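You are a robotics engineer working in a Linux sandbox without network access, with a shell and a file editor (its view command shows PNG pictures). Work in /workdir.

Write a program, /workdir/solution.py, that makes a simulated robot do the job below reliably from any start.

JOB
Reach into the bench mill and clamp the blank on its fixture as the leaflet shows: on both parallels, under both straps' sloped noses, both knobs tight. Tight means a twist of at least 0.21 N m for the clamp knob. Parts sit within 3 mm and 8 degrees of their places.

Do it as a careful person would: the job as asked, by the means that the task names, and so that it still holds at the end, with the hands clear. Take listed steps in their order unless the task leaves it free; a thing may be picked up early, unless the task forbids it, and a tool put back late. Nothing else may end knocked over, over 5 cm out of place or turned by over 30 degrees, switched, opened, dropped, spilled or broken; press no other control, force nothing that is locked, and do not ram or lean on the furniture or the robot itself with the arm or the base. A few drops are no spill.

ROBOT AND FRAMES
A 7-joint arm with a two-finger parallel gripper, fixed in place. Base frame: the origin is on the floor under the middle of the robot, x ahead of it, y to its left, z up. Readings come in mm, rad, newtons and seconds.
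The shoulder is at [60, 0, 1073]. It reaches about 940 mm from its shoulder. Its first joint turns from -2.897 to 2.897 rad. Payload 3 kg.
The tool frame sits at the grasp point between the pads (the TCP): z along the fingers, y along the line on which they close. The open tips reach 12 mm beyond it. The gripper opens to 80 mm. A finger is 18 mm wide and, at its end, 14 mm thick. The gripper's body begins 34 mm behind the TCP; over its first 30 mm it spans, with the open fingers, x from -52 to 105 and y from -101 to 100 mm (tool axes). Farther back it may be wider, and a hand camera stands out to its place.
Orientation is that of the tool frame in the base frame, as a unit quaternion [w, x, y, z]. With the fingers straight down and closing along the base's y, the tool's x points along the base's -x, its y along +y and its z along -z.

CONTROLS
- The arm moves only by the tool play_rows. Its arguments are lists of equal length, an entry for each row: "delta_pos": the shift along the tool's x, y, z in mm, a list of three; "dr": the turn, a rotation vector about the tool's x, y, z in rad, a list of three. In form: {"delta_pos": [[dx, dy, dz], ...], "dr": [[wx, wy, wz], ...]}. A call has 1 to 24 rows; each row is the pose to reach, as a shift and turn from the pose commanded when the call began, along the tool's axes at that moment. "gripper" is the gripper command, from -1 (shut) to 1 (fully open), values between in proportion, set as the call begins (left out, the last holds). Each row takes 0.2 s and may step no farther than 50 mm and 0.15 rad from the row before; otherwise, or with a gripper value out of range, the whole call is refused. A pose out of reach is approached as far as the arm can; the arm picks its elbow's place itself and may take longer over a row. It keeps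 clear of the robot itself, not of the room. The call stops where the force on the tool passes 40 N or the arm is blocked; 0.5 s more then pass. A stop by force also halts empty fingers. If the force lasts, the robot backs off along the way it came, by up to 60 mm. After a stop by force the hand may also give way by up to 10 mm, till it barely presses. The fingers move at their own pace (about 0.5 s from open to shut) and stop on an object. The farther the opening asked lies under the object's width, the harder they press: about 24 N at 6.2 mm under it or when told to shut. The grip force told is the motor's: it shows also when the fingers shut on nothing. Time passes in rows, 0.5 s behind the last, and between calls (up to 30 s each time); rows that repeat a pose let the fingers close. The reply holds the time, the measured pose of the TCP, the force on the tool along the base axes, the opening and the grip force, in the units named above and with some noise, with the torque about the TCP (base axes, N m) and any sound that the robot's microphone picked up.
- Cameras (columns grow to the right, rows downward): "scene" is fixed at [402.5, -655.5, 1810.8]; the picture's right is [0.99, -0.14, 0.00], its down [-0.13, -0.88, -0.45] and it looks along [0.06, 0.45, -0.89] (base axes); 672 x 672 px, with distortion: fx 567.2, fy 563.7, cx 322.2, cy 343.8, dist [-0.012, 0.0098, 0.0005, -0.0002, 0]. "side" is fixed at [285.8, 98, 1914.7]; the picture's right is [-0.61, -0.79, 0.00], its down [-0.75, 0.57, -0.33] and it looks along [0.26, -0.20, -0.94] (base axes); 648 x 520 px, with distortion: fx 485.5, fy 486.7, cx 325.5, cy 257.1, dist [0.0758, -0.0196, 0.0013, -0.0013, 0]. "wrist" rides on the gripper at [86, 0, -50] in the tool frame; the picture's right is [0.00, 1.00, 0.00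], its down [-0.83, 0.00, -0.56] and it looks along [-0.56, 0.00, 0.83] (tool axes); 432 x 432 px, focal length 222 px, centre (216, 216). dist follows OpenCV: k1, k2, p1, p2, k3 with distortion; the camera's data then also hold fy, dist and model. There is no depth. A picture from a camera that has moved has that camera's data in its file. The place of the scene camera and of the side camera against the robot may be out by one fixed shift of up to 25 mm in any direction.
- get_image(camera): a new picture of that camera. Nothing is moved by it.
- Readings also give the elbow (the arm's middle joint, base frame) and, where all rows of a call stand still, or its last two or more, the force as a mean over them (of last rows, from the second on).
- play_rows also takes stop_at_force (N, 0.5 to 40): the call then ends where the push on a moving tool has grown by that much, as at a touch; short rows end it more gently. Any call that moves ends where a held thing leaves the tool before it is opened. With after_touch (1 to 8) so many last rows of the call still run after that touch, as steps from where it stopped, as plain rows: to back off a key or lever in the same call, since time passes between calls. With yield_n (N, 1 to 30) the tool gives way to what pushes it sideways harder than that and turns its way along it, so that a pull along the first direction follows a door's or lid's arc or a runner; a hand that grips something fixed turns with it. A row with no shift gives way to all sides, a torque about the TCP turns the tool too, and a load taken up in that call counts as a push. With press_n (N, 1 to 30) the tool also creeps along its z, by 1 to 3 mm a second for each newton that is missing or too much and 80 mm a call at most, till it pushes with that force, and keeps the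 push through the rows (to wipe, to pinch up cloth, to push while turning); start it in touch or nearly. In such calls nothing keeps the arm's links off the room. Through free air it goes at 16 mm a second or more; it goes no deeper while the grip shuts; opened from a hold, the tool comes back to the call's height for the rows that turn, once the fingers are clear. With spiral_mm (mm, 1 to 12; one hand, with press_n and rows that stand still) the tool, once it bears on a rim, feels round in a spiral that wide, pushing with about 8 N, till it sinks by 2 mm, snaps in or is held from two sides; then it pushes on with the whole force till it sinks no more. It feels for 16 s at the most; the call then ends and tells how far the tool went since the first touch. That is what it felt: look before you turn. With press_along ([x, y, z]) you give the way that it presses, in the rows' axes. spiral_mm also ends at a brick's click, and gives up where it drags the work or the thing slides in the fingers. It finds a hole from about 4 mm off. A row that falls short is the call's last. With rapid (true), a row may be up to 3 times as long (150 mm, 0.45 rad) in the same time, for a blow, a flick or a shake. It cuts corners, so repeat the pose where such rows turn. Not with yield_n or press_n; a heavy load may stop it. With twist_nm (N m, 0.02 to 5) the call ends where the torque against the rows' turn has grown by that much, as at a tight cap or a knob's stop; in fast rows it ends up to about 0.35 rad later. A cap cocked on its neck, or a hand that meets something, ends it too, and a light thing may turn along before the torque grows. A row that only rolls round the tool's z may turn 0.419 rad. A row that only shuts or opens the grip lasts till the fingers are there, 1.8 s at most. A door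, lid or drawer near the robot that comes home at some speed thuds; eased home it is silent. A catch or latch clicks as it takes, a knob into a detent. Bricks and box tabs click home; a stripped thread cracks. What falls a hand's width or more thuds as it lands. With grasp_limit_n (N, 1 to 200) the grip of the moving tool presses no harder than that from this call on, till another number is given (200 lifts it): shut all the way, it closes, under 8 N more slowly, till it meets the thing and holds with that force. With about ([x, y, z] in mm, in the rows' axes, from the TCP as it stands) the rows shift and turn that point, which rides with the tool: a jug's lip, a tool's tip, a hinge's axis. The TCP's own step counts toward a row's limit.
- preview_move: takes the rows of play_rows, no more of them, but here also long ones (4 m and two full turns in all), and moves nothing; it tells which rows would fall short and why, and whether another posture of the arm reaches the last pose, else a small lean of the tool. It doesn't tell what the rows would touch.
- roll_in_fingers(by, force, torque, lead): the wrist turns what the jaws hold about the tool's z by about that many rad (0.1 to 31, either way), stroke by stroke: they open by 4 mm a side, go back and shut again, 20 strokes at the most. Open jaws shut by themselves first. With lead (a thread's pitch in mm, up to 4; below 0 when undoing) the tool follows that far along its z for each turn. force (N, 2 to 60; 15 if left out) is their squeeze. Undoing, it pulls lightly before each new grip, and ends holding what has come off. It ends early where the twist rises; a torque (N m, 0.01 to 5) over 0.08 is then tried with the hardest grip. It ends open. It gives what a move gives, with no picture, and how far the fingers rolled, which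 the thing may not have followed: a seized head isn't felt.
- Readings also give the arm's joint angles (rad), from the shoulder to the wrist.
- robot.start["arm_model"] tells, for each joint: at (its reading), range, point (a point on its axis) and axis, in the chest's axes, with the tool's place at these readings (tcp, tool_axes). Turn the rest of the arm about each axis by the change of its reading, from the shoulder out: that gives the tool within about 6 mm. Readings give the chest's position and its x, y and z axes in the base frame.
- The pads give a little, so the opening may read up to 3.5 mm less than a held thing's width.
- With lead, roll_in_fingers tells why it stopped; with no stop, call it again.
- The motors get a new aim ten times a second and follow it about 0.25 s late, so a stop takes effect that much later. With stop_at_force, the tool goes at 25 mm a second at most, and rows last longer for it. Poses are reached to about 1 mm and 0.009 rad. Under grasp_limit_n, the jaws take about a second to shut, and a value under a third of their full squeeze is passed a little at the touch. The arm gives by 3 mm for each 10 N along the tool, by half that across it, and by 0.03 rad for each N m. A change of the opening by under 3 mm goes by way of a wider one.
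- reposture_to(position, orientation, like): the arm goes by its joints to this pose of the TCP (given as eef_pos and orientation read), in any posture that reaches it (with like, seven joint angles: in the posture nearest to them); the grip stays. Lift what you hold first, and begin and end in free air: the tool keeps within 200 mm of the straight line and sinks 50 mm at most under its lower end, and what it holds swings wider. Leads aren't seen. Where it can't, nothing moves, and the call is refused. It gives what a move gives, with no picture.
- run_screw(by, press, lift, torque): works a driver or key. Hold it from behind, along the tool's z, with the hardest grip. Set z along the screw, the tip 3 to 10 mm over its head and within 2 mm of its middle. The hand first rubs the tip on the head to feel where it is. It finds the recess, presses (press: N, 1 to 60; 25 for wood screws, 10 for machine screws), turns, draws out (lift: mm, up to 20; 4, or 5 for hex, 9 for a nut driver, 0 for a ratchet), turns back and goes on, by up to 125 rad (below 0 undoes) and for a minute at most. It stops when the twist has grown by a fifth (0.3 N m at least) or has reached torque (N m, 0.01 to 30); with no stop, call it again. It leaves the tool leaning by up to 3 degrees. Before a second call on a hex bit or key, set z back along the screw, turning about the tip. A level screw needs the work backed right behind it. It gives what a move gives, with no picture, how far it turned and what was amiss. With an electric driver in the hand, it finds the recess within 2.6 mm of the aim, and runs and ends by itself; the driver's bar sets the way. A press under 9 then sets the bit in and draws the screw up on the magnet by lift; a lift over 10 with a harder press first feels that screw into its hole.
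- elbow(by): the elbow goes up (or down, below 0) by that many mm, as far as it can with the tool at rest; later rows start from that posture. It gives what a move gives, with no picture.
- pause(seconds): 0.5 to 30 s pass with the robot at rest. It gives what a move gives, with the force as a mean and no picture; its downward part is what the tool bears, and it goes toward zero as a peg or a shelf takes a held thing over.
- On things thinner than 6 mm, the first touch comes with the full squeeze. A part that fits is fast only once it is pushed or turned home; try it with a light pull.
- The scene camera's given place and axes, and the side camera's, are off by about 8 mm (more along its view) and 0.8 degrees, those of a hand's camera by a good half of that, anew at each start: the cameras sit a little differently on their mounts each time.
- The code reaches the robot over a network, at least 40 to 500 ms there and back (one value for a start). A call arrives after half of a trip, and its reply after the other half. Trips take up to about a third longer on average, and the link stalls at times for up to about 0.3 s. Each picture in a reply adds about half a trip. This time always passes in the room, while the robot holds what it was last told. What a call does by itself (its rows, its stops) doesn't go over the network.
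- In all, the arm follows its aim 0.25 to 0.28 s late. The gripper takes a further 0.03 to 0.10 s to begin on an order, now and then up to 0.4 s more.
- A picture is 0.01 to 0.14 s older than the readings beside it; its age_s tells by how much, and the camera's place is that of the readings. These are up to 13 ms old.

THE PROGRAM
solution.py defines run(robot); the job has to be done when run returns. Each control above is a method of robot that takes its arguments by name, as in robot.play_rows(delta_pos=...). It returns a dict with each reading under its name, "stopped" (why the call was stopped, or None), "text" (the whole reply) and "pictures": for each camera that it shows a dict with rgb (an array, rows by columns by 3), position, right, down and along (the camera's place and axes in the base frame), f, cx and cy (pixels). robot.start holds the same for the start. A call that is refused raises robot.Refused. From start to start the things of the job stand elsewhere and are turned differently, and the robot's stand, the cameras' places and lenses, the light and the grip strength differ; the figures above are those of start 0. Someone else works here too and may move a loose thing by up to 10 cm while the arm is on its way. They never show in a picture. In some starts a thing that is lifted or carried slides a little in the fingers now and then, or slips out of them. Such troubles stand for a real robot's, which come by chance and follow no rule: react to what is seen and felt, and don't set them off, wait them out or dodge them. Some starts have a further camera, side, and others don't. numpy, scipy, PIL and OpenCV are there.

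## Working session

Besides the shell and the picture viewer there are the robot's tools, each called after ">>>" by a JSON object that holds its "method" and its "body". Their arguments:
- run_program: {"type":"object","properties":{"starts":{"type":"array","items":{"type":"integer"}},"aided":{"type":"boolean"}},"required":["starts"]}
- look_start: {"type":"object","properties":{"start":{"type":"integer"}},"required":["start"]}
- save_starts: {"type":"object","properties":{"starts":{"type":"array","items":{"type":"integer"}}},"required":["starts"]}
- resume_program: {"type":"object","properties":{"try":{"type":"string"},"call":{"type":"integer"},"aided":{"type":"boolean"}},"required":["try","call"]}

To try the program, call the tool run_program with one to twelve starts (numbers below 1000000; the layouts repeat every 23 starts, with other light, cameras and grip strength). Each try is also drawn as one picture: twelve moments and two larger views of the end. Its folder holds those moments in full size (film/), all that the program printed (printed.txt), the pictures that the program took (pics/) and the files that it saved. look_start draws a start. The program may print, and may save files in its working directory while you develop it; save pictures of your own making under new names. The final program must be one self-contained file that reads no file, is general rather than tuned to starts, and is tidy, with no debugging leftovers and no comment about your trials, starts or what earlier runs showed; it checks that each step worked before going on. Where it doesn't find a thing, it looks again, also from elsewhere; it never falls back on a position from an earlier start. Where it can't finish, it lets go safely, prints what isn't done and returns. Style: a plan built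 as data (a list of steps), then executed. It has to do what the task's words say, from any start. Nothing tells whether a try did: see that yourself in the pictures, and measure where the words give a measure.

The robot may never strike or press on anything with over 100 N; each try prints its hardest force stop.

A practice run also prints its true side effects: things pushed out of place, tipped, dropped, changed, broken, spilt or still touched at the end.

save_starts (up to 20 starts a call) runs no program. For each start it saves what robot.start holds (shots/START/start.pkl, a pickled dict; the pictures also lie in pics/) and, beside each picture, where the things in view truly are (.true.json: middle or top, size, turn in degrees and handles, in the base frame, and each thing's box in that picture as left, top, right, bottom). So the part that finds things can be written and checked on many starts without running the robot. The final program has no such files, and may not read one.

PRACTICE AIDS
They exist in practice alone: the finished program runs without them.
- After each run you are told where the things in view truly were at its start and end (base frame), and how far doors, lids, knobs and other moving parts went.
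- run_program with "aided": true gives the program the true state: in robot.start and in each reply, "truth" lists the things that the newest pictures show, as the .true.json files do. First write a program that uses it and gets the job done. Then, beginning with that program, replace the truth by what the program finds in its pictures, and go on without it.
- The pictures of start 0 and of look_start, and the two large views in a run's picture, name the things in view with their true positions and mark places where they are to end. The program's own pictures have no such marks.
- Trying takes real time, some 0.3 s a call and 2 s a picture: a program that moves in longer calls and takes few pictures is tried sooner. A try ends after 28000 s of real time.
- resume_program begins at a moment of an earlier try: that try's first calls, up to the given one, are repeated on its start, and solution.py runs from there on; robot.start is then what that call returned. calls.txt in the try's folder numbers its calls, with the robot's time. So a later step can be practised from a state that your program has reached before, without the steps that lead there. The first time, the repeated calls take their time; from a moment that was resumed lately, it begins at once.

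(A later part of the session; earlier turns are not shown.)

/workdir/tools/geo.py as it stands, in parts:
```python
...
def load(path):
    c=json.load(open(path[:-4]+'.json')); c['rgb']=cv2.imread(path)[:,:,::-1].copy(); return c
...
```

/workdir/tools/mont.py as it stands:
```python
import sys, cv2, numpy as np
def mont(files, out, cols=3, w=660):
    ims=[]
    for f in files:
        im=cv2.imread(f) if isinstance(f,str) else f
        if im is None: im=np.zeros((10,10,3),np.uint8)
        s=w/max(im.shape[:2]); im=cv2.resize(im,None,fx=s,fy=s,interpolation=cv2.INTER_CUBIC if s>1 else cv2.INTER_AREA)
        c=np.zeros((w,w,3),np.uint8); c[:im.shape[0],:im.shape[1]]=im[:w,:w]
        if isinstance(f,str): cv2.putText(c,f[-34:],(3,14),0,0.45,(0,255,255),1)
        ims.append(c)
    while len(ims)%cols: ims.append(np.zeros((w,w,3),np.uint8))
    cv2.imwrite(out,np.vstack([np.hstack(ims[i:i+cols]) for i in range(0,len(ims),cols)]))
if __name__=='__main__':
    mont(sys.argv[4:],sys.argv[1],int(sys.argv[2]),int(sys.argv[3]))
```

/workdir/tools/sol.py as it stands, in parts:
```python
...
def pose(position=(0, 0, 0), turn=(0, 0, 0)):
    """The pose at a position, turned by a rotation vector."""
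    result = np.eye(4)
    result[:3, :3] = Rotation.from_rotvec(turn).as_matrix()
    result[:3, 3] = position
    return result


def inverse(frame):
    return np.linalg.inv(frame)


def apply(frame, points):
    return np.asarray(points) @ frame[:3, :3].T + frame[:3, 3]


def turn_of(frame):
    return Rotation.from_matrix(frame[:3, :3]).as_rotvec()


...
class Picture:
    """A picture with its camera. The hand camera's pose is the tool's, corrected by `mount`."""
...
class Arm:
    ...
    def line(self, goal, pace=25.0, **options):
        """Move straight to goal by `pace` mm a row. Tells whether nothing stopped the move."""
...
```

>>> {"method": "run_program", "body": {"starts": [2,3,4,5,7,8,9,10,11,12]}}

```text
start 2: the program ran to its end; ended at 49 s after 20 calls; force stops 0; side effects: none; picture: runs/007_start2/film.png
truly, at the start (base frame, mm): short blank middle [405.0, 693.0, 751.0], turned -43.0 degrees; short parallel middle [420.0, 598.0, 752.0], turned 151.0 degrees; clamp strap middle [357.0, 23.0, 747.0], turned -42.0 degrees; short parallel middle [296.0, 669.0, 752.0], turned 141.0 degrees; clamp knob middle [323.0, 88.0, 752.0], turned 6.0 degrees; clamp knob middle [429.0, -128.0, 752.0], turned -27.0 degrees
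truly, at the end (base frame, mm): short blank middle [405.0, 693.0, 751.0], turned -43.0 degrees; short parallel middle [420.0, 598.0, 752.0], turned 151.0 degrees; clamp strap middle [357.0, 23.0, 747.0], turned -42.0 degrees; short parallel middle [296.0, 669.0, 752.0], turned 141.0 degrees; clamp strap middle [483.0, 91.0, 747.0], turned 178.0 degrees; clamp knob middle [323.0, 88.0, 752.0], turned 6.0 degrees; clamp knob middle [429.0, -128.0, 752.0], turned -27.0 degrees
fixture at [470.  350.  840.5], turned 0.0 degrees, from 7 views
MILL [470.03, 349.98, 840.49] 0.00039 [-0.1396, 0.2597, -0.8392, 0.0008, -0.0005, 0.0051]
1 4
-1 4

start 3: the program ran to its end; ended at 44 s after 20 calls; force stops 0; side effects: none; picture: runs/007_start3/film.png
truly, at the start (base frame, mm): short blank middle [512.0, 699.0, 751.0], turned 18.0 degrees; short parallel middle [575.0, 497.0, 752.0], turned -116.0 degrees; clamp strap middle [669.0, -26.0, 747.0], turned 77.0 degrees; short parallel middle [437.0, 599.0, 752.0], turned -60.0 degrees; clamp strap middle [518.0, -45.0, 747.0], turned -2.0 degrees; clamp knob middle [409.0, -64.0, 752.0], turned 47.0 degrees; clamp knob middle [411.0, 15.0, 752.0], turned -75.0 degrees
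truly, at the end (base frame, mm): short blank middle [512.0, 699.0, 751.0], turned 18.0 degrees; short parallel middle [575.0, 497.0, 752.0], turned -116.0 degrees; clamp strap middle [669.0, -26.0, 747.0], turned 77.0 degrees; short parallel middle [437.0, 599.0, 752.0], turned -60.0 degrees; clamp strap middle [518.0, -45.0, 747.0], turned -2.0 degrees; clamp knob middle [409.0, -64.0, 752.0], turned 47.0 degrees; clamp knob middle [411.0, 15.0, 752.0], turned -75.0 degrees
fixture at [570.2 250.  841.1], turned 0.0 degrees, from 7 views
MILL [570.17, 249.98, 841.08] 1e-05 [-0.6406, -2.487, 11.619, -0.0104, 0.0033, 0.0006]
1 4
-1 4

start 4: the program ran to its end; ended at 47 s after 20 calls; force stops 0; side effects: none; picture: runs/007_start4/film.png
truly, at the start (base frame, mm): short blank middle [594.0, -192.0, 751.0], turned 130.0 degrees; short parallel middle [766.0, -357.0, 752.0], turned 133.0 degrees; clamp strap middle [65.0, -691.0, 747.0], turned 39.0 degrees; short parallel middle [478.0, -238.0, 752.0], turned -145.0 degrees; clamp strap middle [244.0, -771.0, 747.0], turned 146.0 degrees; clamp knob middle [176.0, -581.0, 752.0], turned 24.0 degrees; clamp knob middle [144.0, -778.0, 752.0], turned 34.0 degrees
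truly, at the end (base frame, mm): short blank middle [594.0, -192.0, 751.0], turned 130.0 degrees; short parallel middle [766.0, -357.0, 752.0], turned 133.0 degrees; clamp strap middle [65.0, -691.0, 747.0], turned 39.0 degrees; short parallel middle [478.0, -238.0, 752.0], turned -145.0 degrees; clamp strap middle [244.0, -771.0, 747.0], turned 146.0 degrees; clamp knob middle [176.0, -581.0, 752.0], turned 24.0 degrees; clamp knob middle [144.0, -778.0, 752.0], turned 34.0 degrees
fixture at [ 474.1 -474.   840.5], turned -44.7 degrees, from 7 views
MILL [474.06, -473.96, 840.46] -0.78071 [5.1041, 2.7849, 3.0897, -0.008, 0.0053, -0.0026]
1 4
-1 4

start 5: the program ran to its end; ended at 48 s after 20 calls; force stops 0; side effects: none; picture: runs/007_start5/film.png
truly, at the start (base frame, mm): short blank middle [165.0, 392.0, 751.0], turned -43.0 degrees; short parallel middle [51.0, 518.0, 752.0], turned 114.0 degrees; clamp strap middle [522.0, 155.0, 747.0], turned -63.0 degrees; short parallel middle [145.0, 580.0, 752.0], turned -166.0 degrees; clamp strap middle [654.0, 177.0, 747.0], turned 46.0 degrees; clamp knob middle [657.0, 83.0, 752.0], turned 155.0 degrees; clamp knob middle [689.0, 299.0, 752.0], turned 46.0 degrees
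truly, at the end (base frame, mm): short blank middle [165.0, 392.0, 751.0], turned -43.0 degrees; short parallel middle [51.0, 518.0, 752.0], turned 114.0 degrees; clamp strap middle [522.0, 155.0, 747.0], turned -63.0 degrees; short parallel middle [145.0, 580.0, 752.0], turned -166.0 degrees; clamp strap middle [654.0, 177.0, 747.0], turned 46.0 degrees; clamp knob middle [657.0, 83.0, 752.0], turned 155.0 degrees; clamp knob middle [689.0, 299.0, 752.0], turned 46.0 degrees
fixture at [367.8 438.5 839. ], turned 45.0 degrees, from 7 views
MILL [367.8, 438.52, 839.05] 0.78572 [0.4854, 0.5245, 1.942, -0.0028, 0.006, -0.0086]
1 4
-1 4

start 7: the program ran to its end; ended at 48 s after 20 calls; force stops 0; side effects: none; picture: runs/007_start7/film.png
truly, at the start (base frame, mm): short blank middle [556.0, 720.0, 751.0], turned -19.0 degrees; short parallel middle [482.0, 521.0, 752.0], turned 52.0 degrees; clamp strap middle [395.0, 148.0, 747.0], turned 82.0 degrees; short parallel middle [630.0, 501.0, 752.0], turned 7.0 degrees; clamp strap middle [547.0, -126.0, 747.0], turned -76.0 degrees; clamp knob middle [462.0, -72.0, 752.0], turned -12.0 degrees; clamp knob middle [628.0, -10.0, 752.0], turned -66.0 degrees
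truly, at the end (base frame, mm): short blank middle [556.0, 720.0, 751.0], turned -19.0 degrees; short parallel middle [482.0, 521.0, 752.0], turned 52.0 degrees; clamp strap middle [395.0, 148.0, 747.0], turned 82.0 degrees; short parallel middle [630.0, 501.0, 752.0], turned 7.0 degrees; clamp strap middle [547.0, -126.0, 747.0], turned -76.0 degrees; clamp knob middle [462.0, -72.0, 752.0], turned -12.0 degrees; clamp knob middle [628.0, -10.0, 752.0], turned -66.0 degrees
fixture at [569.9 250.4 840.2], turned -0.2 degrees, from 7 views
MILL [569.91, 250.41, 840.24] -0.00271 [-2.5214, -2.7052, -4.361, -0.0023, 0.0062, 0.005]
1 4
-1 4

start 8: the program ran to its end; ended at 51 s after 20 calls; force stops 0; side effects: none; picture: runs/007_start8/film.png
truly, at the start (base frame, mm): short blank middle [769.0, 176.0, 751.0], turned 41.0 degrees; short parallel middle [531.0, 98.0, 752.0], turned -146.0 degrees; clamp strap middle [373.0, -220.0, 747.0], turned -161.0 degrees; short parallel middle [840.0, -26.0, 752.0], turned 141.0 degrees; clamp strap middle [319.0, -429.0, 747.0], turned 40.0 degrees; clamp knob middle [316.0, -272.0, 752.0], turned -139.0 degrees; clamp knob middle [310.0, -90.0, 752.0], turned 17.0 degrees
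truly, at the end (base frame, mm): short blank middle [769.0, 176.0, 751.0], turned 41.0 degrees; short parallel middle [531.0, 98.0, 752.0], turned -146.0 degrees; clamp strap middle [373.0, -220.0, 747.0], turned -161.0 degrees; short parallel middle [840.0, -26.0, 752.0], turned 141.0 degrees; clamp strap middle [319.0, -429.0, 747.0], turned 40.0 degrees; clamp knob middle [316.0, -272.0, 752.0], turned -139.0 degrees; clamp knob middle [310.0, -90.0, 752.0], turned 17.0 degrees
fixture at [580.  -84.9 841.4], turned -44.9 degrees, from 7 views
MILL [580.02, -84.85, 841.39] -0.78401 [0.5733, -0.7485, -0.2762, 0.0028, -0.003, 0.0001]
1 4
-1 4

start 9: the program ran to its end; ended at 45 s after 20 calls; force stops 0; side effects: none; picture: runs/007_start9/film.png
truly, at the start (base frame, mm): short blank middle [193.0, 843.0, 751.0], turned 58.0 degrees; short parallel middle [390.0, 751.0, 752.0], turned 37.0 degrees; clamp strap middle [740.0, 273.0, 747.0], turned 64.0 degrees; short parallel middle [259.0, 751.0, 752.0], turned -145.0 degrees; clamp strap middle [366.0, 419.0, 747.0], turned 137.0 degrees; clamp knob middle [644.0, 189.0, 752.0], turned 11.0 degrees; clamp knob middle [719.0, 201.0, 752.0], turned -40.0 degrees
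truly, at the end (base frame, mm): short blank middle [193.0, 843.0, 751.0], turned 58.0 degrees; short parallel middle [390.0, 751.0, 752.0], turned 37.0 degrees; clamp strap middle [740.0, 273.0, 747.0], turned 64.0 degrees; short parallel middle [259.0, 751.0, 752.0], turned -145.0 degrees; clamp strap middle [366.0, 419.0, 747.0], turned 137.0 degrees; clamp knob middle [644.0, 189.0, 752.0], turned 11.0 degrees; clamp knob middle [719.0, 201.0, 752.0], turned -40.0 degrees
fixture at [509.3 509.1 840.8], turned 45.0 degrees, from 7 views
MILL [509.34, 509.07, 840.83] 0.78554 [1.3346, 3.7435, -3.641, -0.0044, 0.0058, -0.0029]
1 4
-1 4

start 10: the program ran to its end; ended at 52 s after 20 calls; force stops 0; side effects: none; picture: runs/007_start10/film.png
truly, at the start (base frame, mm): short blank middle [-10.0, 787.0, 751.0], turned -12.0 degrees; short parallel middle [-90.0, 675.0, 752.0], turned 14.0 degrees; clamp strap middle [530.0, 274.0, 747.0], turned 120.0 degrees; short parallel middle [89.0, 677.0, 752.0], turned 99.0 degrees; clamp strap middle [682.0, 285.0, 747.0], turned 56.0 degrees; clamp knob middle [471.0, 101.0, 752.0], turned 146.0 degrees; clamp knob middle [451.0, 247.0, 752.0], turned 116.0 degrees
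truly, at the end (base frame, mm): short blank middle [-10.0, 787.0, 751.0], turned -12.0 degrees; short parallel middle [-90.0, 675.0, 752.0], turned 14.0 degrees; clamp strap middle [530.0, 274.0, 747.0], turned 120.0 degrees; short parallel middle [89.0, 677.0, 752.0], turned 99.0 degrees; clamp strap middle [682.0, 285.0, 747.0], turned 56.0 degrees; clamp knob middle [471.0, 101.0, 752.0], turned 146.0 degrees; clamp knob middle [451.0, 247.0, 752.0], turned 116.0 degrees
fixture at [297.1 509.1 839.7], turned 45.1 degrees, from 7 views
MILL [297.07, 509.13, 839.74] 0.78644 [-1.4323, 0.6046, -0.0915, 0.0007, -0.0033, -0.0043]
1 4
-1 4

start 11: the program ran to its end; ended at 45 s after 20 calls; force stops 0; side effects: none; picture: runs/007_start11/film.png
truly, at the start (base frame, mm): short blank middle [938.0, -43.0, 751.0], turned -81.0 degrees; short parallel middle [850.0, 4.0, 752.0], turned 6.0 degrees; clamp strap middle [358.0, -365.0, 747.0], turned -61.0 degrees; short parallel middle [877.0, -174.0, 752.0], turned -52.0 degrees; clamp strap middle [305.0, -557.0, 747.0], turned -171.0 degrees; clamp knob middle [423.0, -474.0, 752.0], turned -18.0 degrees; clamp knob middle [535.0, -558.0, 752.0], turned -142.0 degrees
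truly, at the end (base frame, mm): short blank middle [938.0, -43.0, 751.0], turned -81.0 degrees; short parallel middle [850.0, 4.0, 752.0], turned 6.0 degrees; clamp strap middle [358.0, -365.0, 747.0], turned -61.0 degrees; short parallel middle [877.0, -174.0, 752.0], turned -52.0 degrees; clamp strap middle [305.0, -557.0, 747.0], turned -171.0 degrees; clamp knob middle [423.0, -474.0, 752.0], turned -18.0 degrees; clamp knob middle [535.0, -558.0, 752.0], turned -142.0 degrees
fixture at [ 650.6 -297.3  840. ], turned -45.0 degrees, from 7 views
MILL [650.6, -297.33, 839.98] -0.78535 [3.5699, 1.4687, 6.8374, 0.0035, -0.0075, 0.0005]
1 4
-1 4

start 12: the program ran to its end; ended at 47 s after 20 calls; force stops 0; side effects: none; picture: runs/007_start12/film.png
truly, at the start (base frame, mm): short blank middle [499.0, 732.0, 751.0], turned -12.0 degrees; short parallel middle [560.0, 571.0, 752.0], turned -26.0 degrees; clamp strap middle [496.0, 39.0, 747.0], turned -16.0 degrees; short parallel middle [622.0, 564.0, 752.0], turned -93.0 degrees; clamp strap middle [439.0, 130.0, 747.0], turned 40.0 degrees; clamp knob middle [573.0, 35.0, 752.0], turned 29.0 degrees; clamp knob middle [716.0, -27.0, 752.0], turned -70.0 degrees
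truly, at the end (base frame, mm): short blank middle [499.0, 732.0, 751.0], turned -12.0 degrees; short parallel middle [560.0, 571.0, 752.0], turned -26.0 degrees; clamp strap middle [496.0, 39.0, 747.0], turned -16.0 degrees; short parallel middle [622.0, 564.0, 752.0], turned -93.0 degrees; clamp strap middle [439.0, 130.0, 747.0], turned 40.0 degrees; clamp knob middle [573.0, 35.0, 752.0], turned 29.0 degrees; clamp knob middle [716.0, -27.0, 752.0], turned -70.0 degrees
fixture at [620.3 300.4 840.5], turned -0.0 degrees, from 7 views
MILL [620.25, 300.36, 840.47] -0.00065 [1.3002, -2.7074, -11.3032, 0.0045, -0.0012, 0.0055]
1 3
-1 4
```

>>> {"method": "run_program", "body": {"starts": [13,14,15,16,17,18,19,20,21,22]}}

```text
start 13: the program ran to its end; ended at 47 s after 20 calls; force stops 0; side effects: none; picture: runs/008_start13/film.png
truly, at the start (base frame, mm): short blank middle [135.0, 709.0, 751.0], turned 133.0 degrees; short parallel middle [169.0, 806.0, 752.0], turned -153.0 degrees; clamp strap middle [852.0, 215.0, 747.0], turned -125.0 degrees; short parallel middle [268.0, 702.0, 752.0], turned -24.0 degrees; clamp strap middle [681.0, 177.0, 747.0], turned -75.0 degrees; clamp knob middle [695.0, 446.0, 753.0], turned -37.0 degrees; clamp knob middle [652.0, 266.0, 752.0], turned 32.0 degrees
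truly, at the end (base frame, mm): short blank middle [135.0, 709.0, 751.0], turned 133.0 degrees; short parallel middle [169.0, 806.0, 752.0], turned -153.0 degrees; clamp strap middle [852.0, 215.0, 747.0], turned -125.0 degrees; short parallel middle [268.0, 702.0, 752.0], turned -24.0 degrees; clamp strap middle [681.0, 177.0, 747.0], turned -75.0 degrees; clamp knob middle [695.0, 446.0, 753.0], turned -37.0 degrees; clamp knob middle [652.0, 266.0, 752.0], turned 32.0 degrees
fixture at [474.1 544.4 840.2], turned 45.0 degrees, from 7 views
MILL [474.08, 544.38, 840.16] 0.78593 [-3.7319, -2.2364, 7.1934, -0.0003, 0.0044, 0.0153]
1 4
-1 4

start 14: the program ran to its end; ended at 43 s after 20 calls; force stops 0; side effects: none; picture: runs/008_start14/film.png
truly, at the start (base frame, mm): short blank middle [553.0, 396.0, 751.0], turned 4.0 degrees; short parallel middle [416.0, 351.0, 752.0], turned -103.0 degrees; clamp strap middle [470.0, -211.0, 747.0], turned 46.0 degrees; short parallel middle [703.0, 349.0, 752.0], turned -93.0 degrees; clamp strap middle [542.0, -155.0, 747.0], turned -68.0 degrees; clamp knob middle [738.0, -154.0, 752.0], turned 29.0 degrees; clamp knob middle [668.0, -250.0, 752.0], turned -7.0 degrees
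truly, at the end (base frame, mm): short blank middle [553.0, 396.0, 751.0], turned 4.0 degrees; short parallel middle [416.0, 351.0, 752.0], turned -103.0 degrees; clamp strap middle [470.0, -211.0, 747.0], turned 46.0 degrees; short parallel middle [703.0, 349.0, 752.0], turned -93.0 degrees; clamp strap middle [542.0, -155.0, 747.0], turned -68.0 degrees; clamp knob middle [738.0, -154.0, 752.0], turned 29.0 degrees; clamp knob middle [668.0, -250.0, 752.0], turned -7.0 degrees
fixture at [620.   99.9 840.4], turned -0.1 degrees, from 7 views
MILL [619.98, 99.92, 840.36] -0.00202 [0.2584, -1.3845, -6.9934, -0.0011, 0.0052, -0.0015]
1 4
-1 4

start 15: the program ran to its end; ended at 48 s after 20 calls; force stops 0; side effects: none; picture: runs/008_start15/film.png
truly, at the start (base frame, mm): short blank middle [112.0, 748.0, 751.0], turned -171.0 degrees; short parallel middle [325.0, 747.0, 752.0], turned -68.0 degrees; clamp strap middle [516.0, 200.0, 747.0], turned 17.0 degrees; short parallel middle [167.0, 595.0, 752.0], turned 93.0 degrees; clamp strap middle [661.0, 305.0, 747.0], turned 0.0 degrees; clamp knob middle [741.0, 232.0, 752.0], turned 66.0 degrees
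truly, at the end (base frame, mm): short blank middle [112.0, 748.0, 751.0], turned -171.0 degrees; short parallel middle [325.0, 747.0, 752.0], turned -68.0 degrees; clamp strap middle [516.0, 200.0, 747.0], turned 17.0 degrees; short parallel middle [167.0, 595.0, 752.0], turned 93.0 degrees; clamp strap middle [661.0, 305.0, 747.0], turned 0.0 degrees; clamp knob middle [547.0, 268.0, 752.0], turned 161.0 degrees; clamp knob middle [741.0, 232.0, 752.0], turned 66.0 degrees
fixture at [438.4 509.1 840.9], turned 44.8 degrees, from 7 views
MILL [438.39, 509.08, 840.87] 0.78223 [1.7641, 1.8493, 2.0482, 0.0065, 0.0065, 0.0038]
1 4
-1 4

start 16: the program ran to its end; ended at 50 s after 20 calls; force stops 0; side effects: none; picture: runs/008_start16/film.png
truly, at the start (base frame, mm): short blank middle [866.0, 278.0, 751.0], turned -107.0 degrees; short parallel middle [626.0, 128.0, 752.0], turned 47.0 degrees; clamp strap middle [350.0, -169.0, 747.0], turned 102.0 degrees; short parallel middle [784.0, 94.0, 752.0], turned 130.0 degrees; clamp strap middle [464.0, -276.0, 747.0], turned -37.0 degrees; clamp knob middle [419.0, -374.0, 752.0], turned -169.0 degrees; clamp knob middle [619.0, -397.0, 752.0], turned 173.0 degrees
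truly, at the end (base frame, mm): short blank middle [866.0, 278.0, 751.0], turned -107.0 degrees; short parallel middle [626.0, 128.0, 752.0], turned 47.0 degrees; clamp strap middle [350.0, -169.0, 747.0], turned 102.0 degrees; short parallel middle [784.0, 94.0, 752.0], turned 130.0 degrees; clamp strap middle [464.0, -276.0, 747.0], turned -37.0 degrees; clamp knob middle [419.0, -374.0, 752.0], turned -169.0 degrees; clamp knob middle [619.0, -397.0, 752.0], turned 173.0 degrees
fixture at [650.4 -84.7 839.2], turned -45.0 degrees, from 7 views
MILL [650.4, -84.7, 839.2] -0.78569 [0.0264, -2.3867, 3.0598, -0.0091, -0.0014, 0.0053]
1 3
-1 4

start 17: the program ran to its end; ended at 51 s after 20 calls; force stops 0; side effects: none; picture: runs/008_start17/film.png
truly, at the start (base frame, mm): short blank middle [163.0, 720.0, 751.0], turned 163.0 degrees; short parallel middle [306.0, 719.0, 752.0], turned -94.0 degrees; clamp strap middle [843.0, 142.0, 747.0], turned 13.0 degrees; short parallel middle [241.0, 560.0, 752.0], turned -123.0 degrees; clamp strap middle [659.0, 245.0, 747.0], turned 83.0 degrees; clamp knob middle [713.0, 120.0, 752.0], turned 75.0 degrees
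truly, at the end (base frame, mm): short blank middle [163.0, 720.0, 751.0], turned 163.0 degrees; short parallel middle [306.0, 719.0, 752.0], turned -94.0 degrees; clamp strap middle [843.0, 142.0, 747.0], turned 13.0 degrees; short parallel middle [241.0, 560.0, 752.0], turned -123.0 degrees; clamp strap middle [659.0, 245.0, 747.0], turned 83.0 degrees; clamp knob middle [896.0, 302.0, 752.0], turned -122.0 degrees; clamp knob middle [713.0, 120.0, 752.0], turned 75.0 degrees
fixture at [509.4 509.2 840.7], turned 45.1 degrees, from 7 views
MILL [509.42, 509.16, 840.7] 0.78696 [1.0865, -3.8638, -11.7416, -0.0044, -0.0011, 0.0027]
1 4
-1 4

start 18: the program ran to its end; ended at 46 s after 20 calls; force stops 0; side effects: none; picture: runs/008_start18/film.png
truly, at the start (base frame, mm): short blank middle [593.0, 572.0, 751.0], turned -9.0 degrees; short parallel middle [625.0, 484.0, 752.0], turned -23.0 degrees; clamp strap middle [624.0, -310.0, 747.0], turned 50.0 degrees; short parallel middle [433.0, 479.0, 752.0], turned 112.0 degrees; clamp strap middle [778.0, -101.0, 747.0], turned 54.0 degrees; clamp knob middle [642.0, -51.0, 752.0], turned -87.0 degrees; clamp knob middle [469.0, -111.0, 752.0], turned -2.0 degrees
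truly, at the end (base frame, mm): short blank middle [593.0, 572.0, 751.0], turned -9.0 degrees; short parallel middle [625.0, 484.0, 752.0], turned -23.0 degrees; clamp strap middle [624.0, -310.0, 747.0], turned 50.0 degrees; short parallel middle [433.0, 479.0, 752.0], turned 112.0 degrees; clamp strap middle [778.0, -101.0, 747.0], turned 54.0 degrees; clamp knob middle [642.0, -51.0, 752.0], turned -87.0 degrees; clamp knob middle [469.0, -111.0, 752.0], turned -2.0 degrees
fixture at [620.  199.9 841.1], turned -0.2 degrees, from 7 views
MILL [620.01, 199.95, 841.15] -0.00379 [-0.4214, 1.5115, -4.7358, -0.0044, 0.0059, -0.0017]
1 4
-1 4

start 19: the program ran to its end; ended at 42 s after 20 calls; force stops 0; side effects: none; picture: runs/008_start19/film.png
truly, at the start (base frame, mm): short blank middle [16.0, 775.0, 751.0], turned -63.0 degrees; short parallel middle [60.0, 678.0, 752.0], turned -138.0 degrees; clamp strap middle [405.0, 202.0, 747.0], turned 34.0 degrees; short parallel middle [-115.0, 708.0, 752.0], turned -109.0 degrees; clamp strap middle [525.0, 266.0, 747.0], turned -176.0 degrees; clamp knob middle [322.0, 234.0, 752.0], turned 30.0 degrees
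truly, at the end (base frame, mm): short blank middle [16.0, 775.0, 751.0], turned -63.0 degrees; short parallel middle [60.0, 678.0, 752.0], turned -138.0 degrees; clamp strap middle [405.0, 202.0, 747.0], turned 34.0 degrees; short parallel middle [-115.0, 708.0, 752.0], turned -109.0 degrees; clamp strap middle [525.0, 266.0, 747.0], turned -176.0 degrees; clamp knob middle [322.0, 234.0, 752.0], turned 30.0 degrees; clamp knob middle [643.0, 418.0, 752.0], turned 20.0 degrees
fixture at [297.1 509.1 840.5], turned 45.2 degrees, from 7 views
MILL [297.06, 509.07, 840.49] 0.78863 [-4.8348, -1.6888, -1.851, -0.0086, 0.0024, -0.0046]
1 4
-1 4

start 20: the program ran to its end; ended at 42 s after 20 calls; force stops 0; side effects: none; picture: runs/008_start20/film.png
truly, at the start (base frame, mm): short blank middle [417.0, 661.0, 751.0], turned -21.0 degrees; short parallel middle [453.0, 534.0, 752.0], turned -4.0 degrees; clamp strap middle [566.0, -65.0, 747.0], turned 48.0 degrees; short parallel middle [400.0, 318.0, 752.0], turned 69.0 degrees; clamp strap middle [649.0, -117.0, 747.0], turned 33.0 degrees; clamp knob middle [638.0, -212.0, 752.0], turned -37.0 degrees; clamp knob middle [474.0, 18.0, 752.0], turned 43.0 degrees
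truly, at the end (base frame, mm): short blank middle [417.0, 661.0, 751.0], turned -21.0 degrees; short parallel middle [453.0, 534.0, 752.0], turned -4.0 degrees; clamp strap middle [566.0, -65.0, 747.0], turned 48.0 degrees; short parallel middle [400.0, 318.0, 752.0], turned 69.0 degrees; clamp strap middle [649.0, -117.0, 747.0], turned 33.0 degrees; clamp knob middle [638.0, -212.0, 752.0], turned -37.0 degrees; clamp knob middle [474.0, 18.0, 752.0], turned 43.0 degrees
fixture at [570.1 249.8 840.5], turned 0.1 degrees, from 7 views
MILL [570.08, 249.8, 840.53] 0.00134 [1.7631, 2.4158, 7.4175, -0.0019, -0.0041, 0.001]
1 4
-1 4

start 21: the program ran to its end; ended at 47 s after 20 calls; force stops 0; side effects: none; picture: runs/008_start21/film.png
truly, at the start (base frame, mm): short blank middle [688.0, 28.0, 751.0], turned 161.0 degrees; short parallel middle [856.0, 71.0, 752.0], turned 121.0 degrees; clamp strap middle [256.0, -466.0, 747.0], turned 120.0 degrees; short parallel middle [754.0, 59.0, 752.0], turned 130.0 degrees; clamp strap middle [269.0, -326.0, 747.0], turned -63.0 degrees; clamp knob middle [477.0, -553.0, 752.0], turned 158.0 degrees; clamp knob middle [330.0, -299.0, 752.0], turned 119.0 degrees
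truly, at the end (base frame, mm): short blank middle [688.0, 28.0, 751.0], turned 161.0 degrees; short parallel middle [856.0, 71.0, 752.0], turned 121.0 degrees; clamp strap middle [256.0, -466.0, 747.0], turned 120.0 degrees; short parallel middle [754.0, 59.0, 752.0], turned 130.0 degrees; clamp strap middle [269.0, -326.0, 747.0], turned -63.0 degrees; clamp knob middle [477.0, -553.0, 752.0], turned 158.0 degrees; clamp knob middle [330.0, -299.0, 752.0], turned 119.0 degrees
fixture at [ 579.8 -226.5  841.2], turned -45.0 degrees, from 7 views
MILL [579.83, -226.47, 841.22] -0.78563 [-0.4719, -1.2056, -6.3707, -0.011, -0.0006, 0.003]
1 4
-1 4

start 22: the program ran to its end; ended at 44 s after 20 calls; force stops 0; side effects: none; picture: runs/008_start22/film.png
truly, at the start (base frame, mm): short blank middle [863.0, 351.0, 751.0], turned 40.0 degrees; short parallel middle [903.0, 236.0, 752.0], turned 7.0 degrees; clamp strap middle [218.0, -314.0, 747.0], turned -29.0 degrees; short parallel middle [799.0, 177.0, 752.0], turned 161.0 degrees; clamp strap middle [527.0, -339.0, 747.0], turned -45.0 degrees; clamp knob middle [398.0, -84.0, 752.0], turned 110.0 degrees; clamp knob middle [617.0, -437.0, 752.0], turned 136.0 degrees
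truly, at the end (base frame, mm): short blank middle [863.0, 351.0, 751.0], turned 40.0 degrees; short parallel middle [903.0, 236.0, 752.0], turned 7.0 degrees; clamp strap middle [218.0, -314.0, 747.0], turned -29.0 degrees; short parallel middle [799.0, 177.0, 752.0], turned 161.0 degrees; clamp strap middle [527.0, -339.0, 747.0], turned -45.0 degrees; clamp knob middle [398.0, -84.0, 752.0], turned 110.0 degrees; clamp knob middle [617.0, -437.0, 752.0], turned 136.0 degrees
fixture at [650.3 -85.  840.6], turned -45.1 degrees, from 7 views
MILL [650.3, -85.03, 840.6] -0.78666 [0.8027, -0.5869, -4.6428, 0.004, -0.0003, -0.0094]
1 3
-1 4
```

```bash
cd /workdir; ls runs/007_start2 runs/007_start2/pics shots/2 shots/2/*; cat shots/2/pics/*scene.true.json | head -60; head -c 1500 runs/007_start2/calls.txt
```

```text
shots/2/start.pkl

runs/007_start2:
calls.txt
film
film.png
log.pkl
pics
printed.txt
solution.py

runs/007_start2/pics:
000_scene.json
000_scene.png
000_side.json
000_side.png
000_wrist.json
000_wrist.png
003_wrist.json
003_wrist.png
005_wrist.json
005_wrist.png
008_wrist.json
008_wrist.png
010_wrist.json
010_wrist.png
013_wrist.json
013_wrist.png
015_wrist.json
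015_wrist.png
018_wrist.json
018_wrist.png
022_wrist.json
022_wrist.png
026_wrist.json
026_wrist.png

shots/2:
pics
start.pkl

shots/2/pics:
000_scene.json
000_scene.png
000_scene.true.json
000_side.json
000_side.png
000_side.true.json
000_wrist.json
000_wrist.png
000_wrist.true.json
{"time_s": 0.0, "things": [{"name": "short blank", "centre": [405.0, 693.0, 751.0], "size": [80.0, 48.0, 22.0], "yaw": -43.0, "tilt": 0, "foot_top_z": [740.0, 762.0], "box": [230, 446, 264, 491]}, {"name": "short parallel", "centre": [420.0, 598.0, 752.0], "size": [76.0, 12.0, 24.0], "yaw": 151.0, "tilt": 0, "foot_top_z": [740.0, 764.0], "box": [279, 416, 292, 456]}, {"name": "clamp strap", "centre": [357.0, 23.0, 747.0], "size": [61.0, 24.0, 14.0], "yaw": -42.0, "tilt": 0, "foot_top_z": [740.0, 754.0], "box": [512, 309, 527, 333]}, {"name": "short parallel", "centre": [296.0, 669.0, 752.0], "size": [76.0, 12.0, 24.0], "yaw": 141.0, "tilt": 0, "foot_top_z": [740.0, 764.0], "box": [293, 479, 301, 524]}, {"name": "clamp knob", "centre": [323.0, 88.0, 752.0], "size": [32.0, 32.0, 25.0], "yaw": 6.0, "tilt": 0, "foot_top_z": [740.0, 765.0], "box": [504, 331, 521, 349]}, {"name": "clamp knob", "centre": [429.0, -128.0, 752.0], "size": [32.0, 32.0, 25.0], "yaw": -27.0, "tilt": 0, "foot_top_z": [740.0, 765.0], "box": [532, 264, 548, 280]}]}1 9.4 s reposture_to
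2 9.7 s get_image
3 14.0 s reposture_to
4 14.2 s get_image
5 16.4 s reposture_to
6 16.6 s get_image
7 18.8 s reposture_to
8 19.1 s get_image
9 22.3 s reposture_to
10 22.5 s get_image
11 26.9 s reposture_to
12 27.2 s get_image
13 29.0 s reposture_to
14 29.3 s get_image
15 37.4 s reposture_to
16 40.2 s reposture_to
17 40.4 s get_image
18 46.9 s reposture_to
19 48.8 s reposture_to
20 49.0 s get_image
```

```bash
cd /workdir; cat > tools/db.py <<'E'
import sys, glob, json, pickle, re, numpy as np
sys.path.insert(0,'/workdir/tools')
import sol
from sol import *
def rundir(s): return sorted(glob.glob(f'/workdir/runs/00[678]_start{s}'))[0]
def mill_of(s):
    t=open(rundir(s)+'/printed.txt').read()
    m=re.search(r'MILL (\[.*?\]) (\S+) (\[.*?\])',t)
    return pose(eval(m[1]),float(m[2])*Z), np.array(eval(m[3]))
EXTRA={2:[('clamp strap',[483,91,747],178)],15:[('clamp knob',[547,268,752],161)],17:[('clamp knob',[896,302,752],-122)],19:[('clamp knob',[643,418,752],20)]}
def truth(s):
    out={}
    for f in glob.glob(f'/workdir/shots/{s}/pics/*.true.json'):
        for t in json.load(open(f))['things']: out[(t['name'],tuple(t['centre']))]=(t['name'],t['centre'],t['yaw'])
    return sorted(list(out.values())+EXTRA.get(s,[]))
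def pictures(path,mount):
    """wrist pictures of a logged run"""
    log=pickle.load(open(path+'/log.pkl','rb')); out=[]; last=None
    for i,(name,kw,r) in enumerate(log):
        if not isinstance(r,dict): continue
        if 'eef_pos' in r: last=r
        if name=='get_image' and kw['camera']=='wrist':
            p=Picture(r['pictures']['wrist'],np.array(last['eef_pos']),mount,last['width']); p.call=i; out.append(p)
    return out
E
cat > tools/t_dist.py <<'E'
from db import *
import cv2
im=np.full((1000,1700,3),255,np.uint8)
def px(p): return (int(850-p[1]),int(650-p[0]))
cv2.rectangle(im,px((-146,215)),px((400,-215)),(0,0,0),1); cv2.line(im,px((-220,800)),px((-220,-800)),(0,0,0),1)
cv2.line(im,px((207,310)),px((-10,690)),(0,128,0),2)
col={'short blank':(90,90,90),'short parallel':(0,160,0),'clamp strap':(255,0,0),'clamp knob':(0,0,255)}
size={'short blank':(80,48),'short parallel':(76,12),'clamp strap':(61,24),'clamp knob':(26,26)}
for s in range(23):
    M,_=mill_of(s); yaw=np.degrees(turn_of(M)[2]); T=truth(s)
    b=apply(inverse(M),[60,0,0]); cv2.putText(im,str(s),px(b),0,0.5,(0,0,0),1)
    print(s,len(T),'shoulder',b[:2].round(),end=' ')
    for n,c,y in T:
        p=apply(inverse(M),c); print(n[6:9],p[:2].round().astype(int),int((y-yaw+180)%360-180),end='; ')
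        F=pose(p,np.radians(y-yaw)*Z); a,bb=size[n]
        cv2.polylines(im,[np.array([px(q) for q in apply(F,np.array([[1,1,0],[1,-1,0],[-1,-1,0],[-1,1,0]])*(a/2,bb/2,0))])],True,col[n],1)
        cv2.putText(im,str(s),px(p),0,0.35,col[n],1)
    print()
cv2.imwrite('/workdir/view/dist.png',im)
E
cd tools; python3 t_dist.py
```

```text
0 7 shoulder [-576. -260.] kno [ 178 -356] 6; kno [ 115 -280] -55; str [-162 -341] -9; str [  16 -266] -21; bla [-99 421] 127; par [-99 262] 150; par [  0 284] -4; 
1 7 shoulder [-461. -399.] kno [ 110 -420] -152; kno [ 119 -309] 104; str [ -48 -317] -152; str [  35 -253] -149; bla [-154  299] -86; par [-161  118] 92; par [-34 267] 60; 
2 7 shoulder [-410. -350.] kno [-147 -262] 5; kno [ -41 -478] -27; str [-113 -327] -42; str [  13 -259] 177; bla [-65 343] -43; par [-174  319] 140; par [-50 248] 150; 
3 7 shoulder [-510. -250.] kno [-161 -314] 46; kno [-159 -235] -75; str [ -52 -295] -2; str [  99 -276] 76; bla [-58 449] 17; par [-133  349] -60; par [  5 247] -116; 
4 7 shoulder [-628.   45.] kno [ -21 -448] 78; kno [-136 -286] 68; str [-138 -442] 83; str [  46 -373] -169; bla [-113  285] 174; par [-163  170] -100; par [125 289] 177; 
5 7 shoulder [-528.  -92.] kno [ -47 -456] 109; kno [ 128 -326] 0; str [ -92 -309] -108; str [  17 -387] 0; bla [-176  111] -88; par [-168  280] 68; par [-57 258] 148; 
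6 7 shoulder [-522. -337.] kno [ 140 -423] 111; kno [   1 -272] 61; str [-137 -328] -102; str [ 127 -239] -125; bla [-98 435] -160; par [-175  285] -81; par [  2 314] 170; 
7 7 shoulder [-509. -252.] kno [-107 -323] -11; kno [  59 -260] -65; str [-175 -103] 82; str [ -22 -376] -75; bla [-15 470] -18; par [-89 270] 52; par [ 59 251] 7; 
8 7 shoulder [-428. -307.] kno [-188 -194] 61; kno [ -55 -319] -94; str [  58 -428] 84; str [ -51 -242] -116; bla [-50 318] 85; par [-164   95] -101; par [143 225] -174; 
9 7 shoulder [-678.  -42.] kno [-131 -322] -34; kno [ -70 -366] -85; str [-165   38] 91; str [  -4 -330] 18; bla [ 13 460] 12; par [ -6 348] 169; par [ 87 255] -8; 
10 7 shoulder [-528. -192.] kno [ -77 -294] 70; kno [-166 -411] 100; str [  -2 -331] 74; str [ 113 -431] 10; bla [-20 414] -57; par [-156  391] -31; par [-28 266] 53; 
11 7 shoulder [-628. -207.] kno [ -36 -286] 26; kno [ 103 -266] -97; str [ -61 -428] -126; str [-159 -255] -16; bla [ 23 383] -36; par [-72 354] 50; par [ 73 247] -7; 
12 7 shoulder [-560. -301.] kno [ -47 -265] 29; kno [  96 -327] -69; str [-181 -170] 40; str [-124 -261] -15; bla [-122  432] -11; par [-60 271] -25; par [  2 264] -92; 
13 7 shoulder [-678.  -92.] kno [ -71 -323] -13; kno [  87 -226] -82; str [-114 -406] -120; str [  34 -500] -170; bla [-123  356] 87; par [-31 401] 161; par [-34 257] -69; 
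14 7 shoulder [-560. -101.] kno [  49 -350] -6; kno [ 119 -254] 29; str [-149 -311] 46; str [ -77 -255] -67; bla [-68 296] 4; par [-204  251] -102; par [ 83 249] -92; 
15 7 shoulder [-627.  -94.] kno [ -93 -248] 116; kno [  19 -410] 21; str [-163 -274] -27; str [  14 -302] -44; bla [-63 400] 144; par [-132  252] 48; par [ 87 249] -112; 
16 7 shoulder [-477. -358.] kno [  41 -368] -123; kno [ 199 -243] -141; str [-153 -272] 147; str [   4 -267] 8; bla [-104  409] -61; par [-168  133] 92; par [-32 221] 175; 
17 7 shoulder [-678.  -41.] kno [-132 -419] 29; kno [ 126 -420] -167; str [ -81 -292] 37; str [ -25 -495] -32; bla [-95 394] 117; par [-153  226] -168; par [  5 292] -139; 
18 7 shoulder [-559. -202.] kno [-150 -312] -1; kno [  23 -251] -86; str [   6 -510] 50; str [ 159 -300] 54; bla [-28 372] -8; par [-188  278] 112; par [  4 284] -22; 
19 7 shoulder [-528. -191.] kno [-178 -212] -15; kno [ 179 -310] -25; str [-142 -293] -11; str [ -12 -333] 138; bla [ -9 387] -108; par [-149  433] -154; par [-47 287] 176; 
20 7 shoulder [-510. -249.] kno [ -96 -232] 42; kno [  67 -462] -37; str [  -5 -315] 47; str [  78 -367] 32; bla [-153  411] -21; par [-170   68] 68; par [-117  284] -4; 
21 7 shoulder [-528. -208.] kno [-125 -228] 164; kno [ 158 -304] -156; str [ -60 -398] 165; str [-149 -290] -17; bla [-104  256] -153; par [-79 325] 175; par [-15 406] 166; 
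22 7 shoulder [-477. -358.] kno [-179 -178] 155; kno [ 226 -272] -178; str [-143 -468] 16; str [  93 -267] 0; bla [-158  459] 85; par [-81 290] -153; par [-49 406] 52; 
```

View /workdir/view/dist.png

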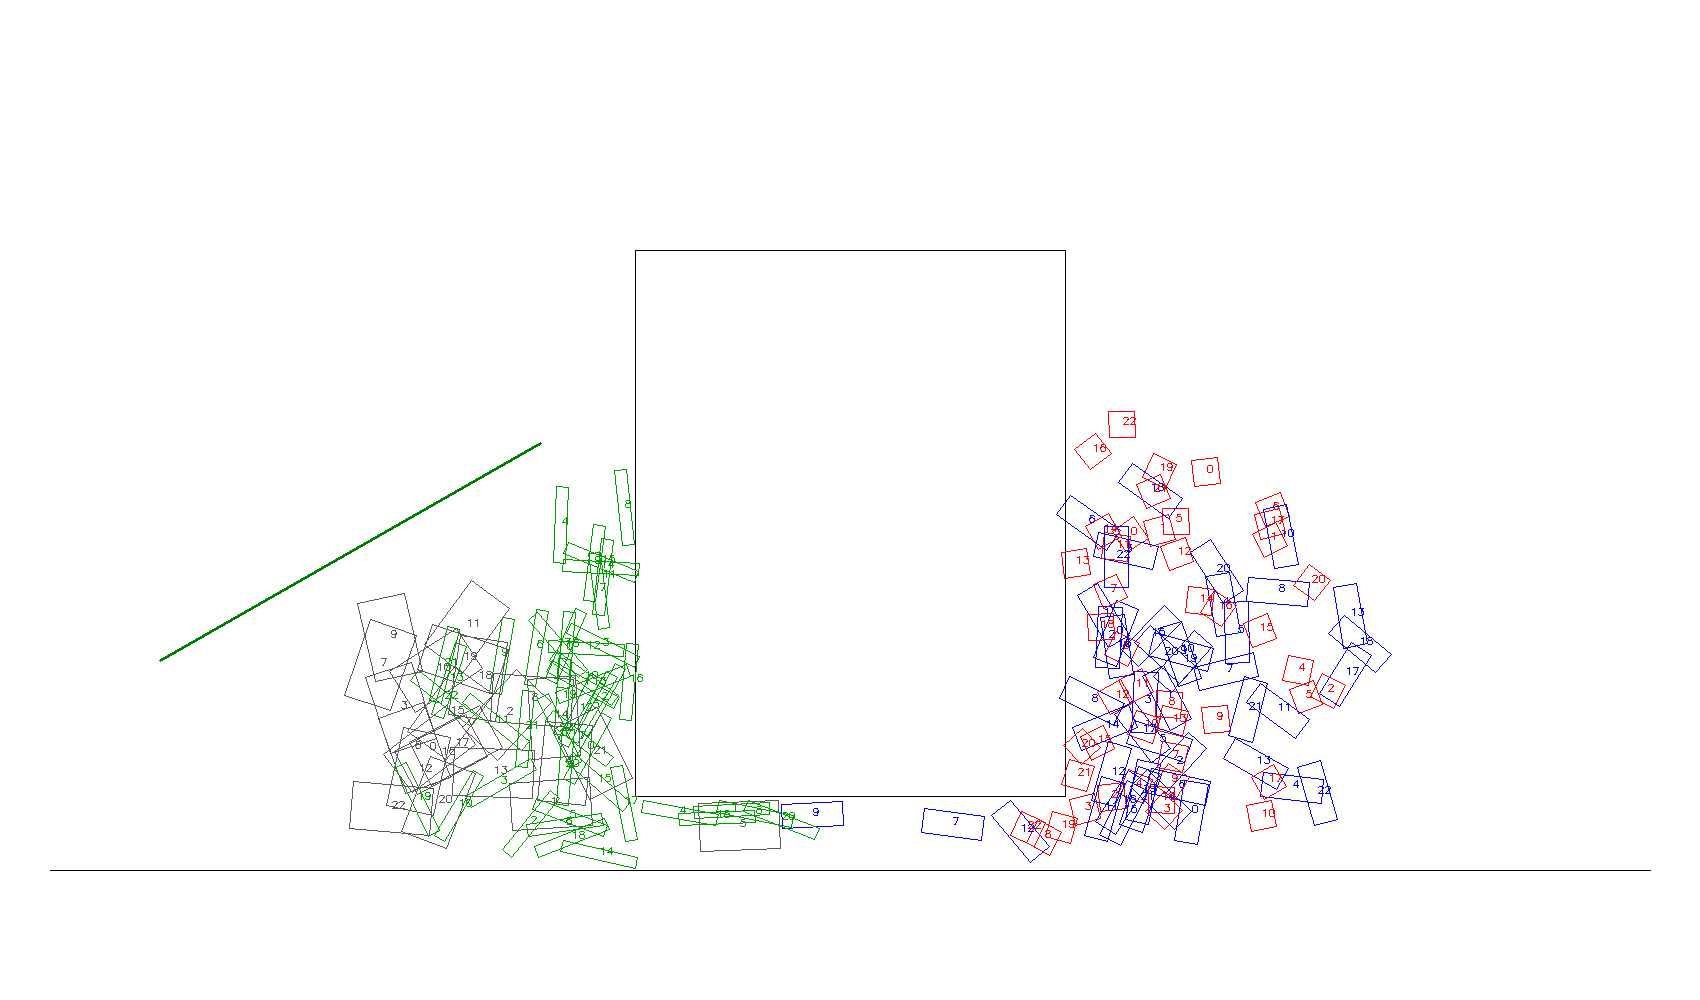

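```bash
cd /workdir; cat > tools/t_v1.py <<'E'
from db import *
from mont import mont
ims=[]
for s,k in ((16,-2),(8,-2),(13,-1),(5,0),(9,0),(6,-1)):
    M,m=mill_of(s); P=pictures(rundir(s),m); ims.append(np.ascontiguousarray(P[k].rgb[...,::-1]).astype(np.uint8))
mont(ims,'/workdir/view/a.png',3,660)
E
cd tools; python3 t_v1.py
```

```text
(no output)
```

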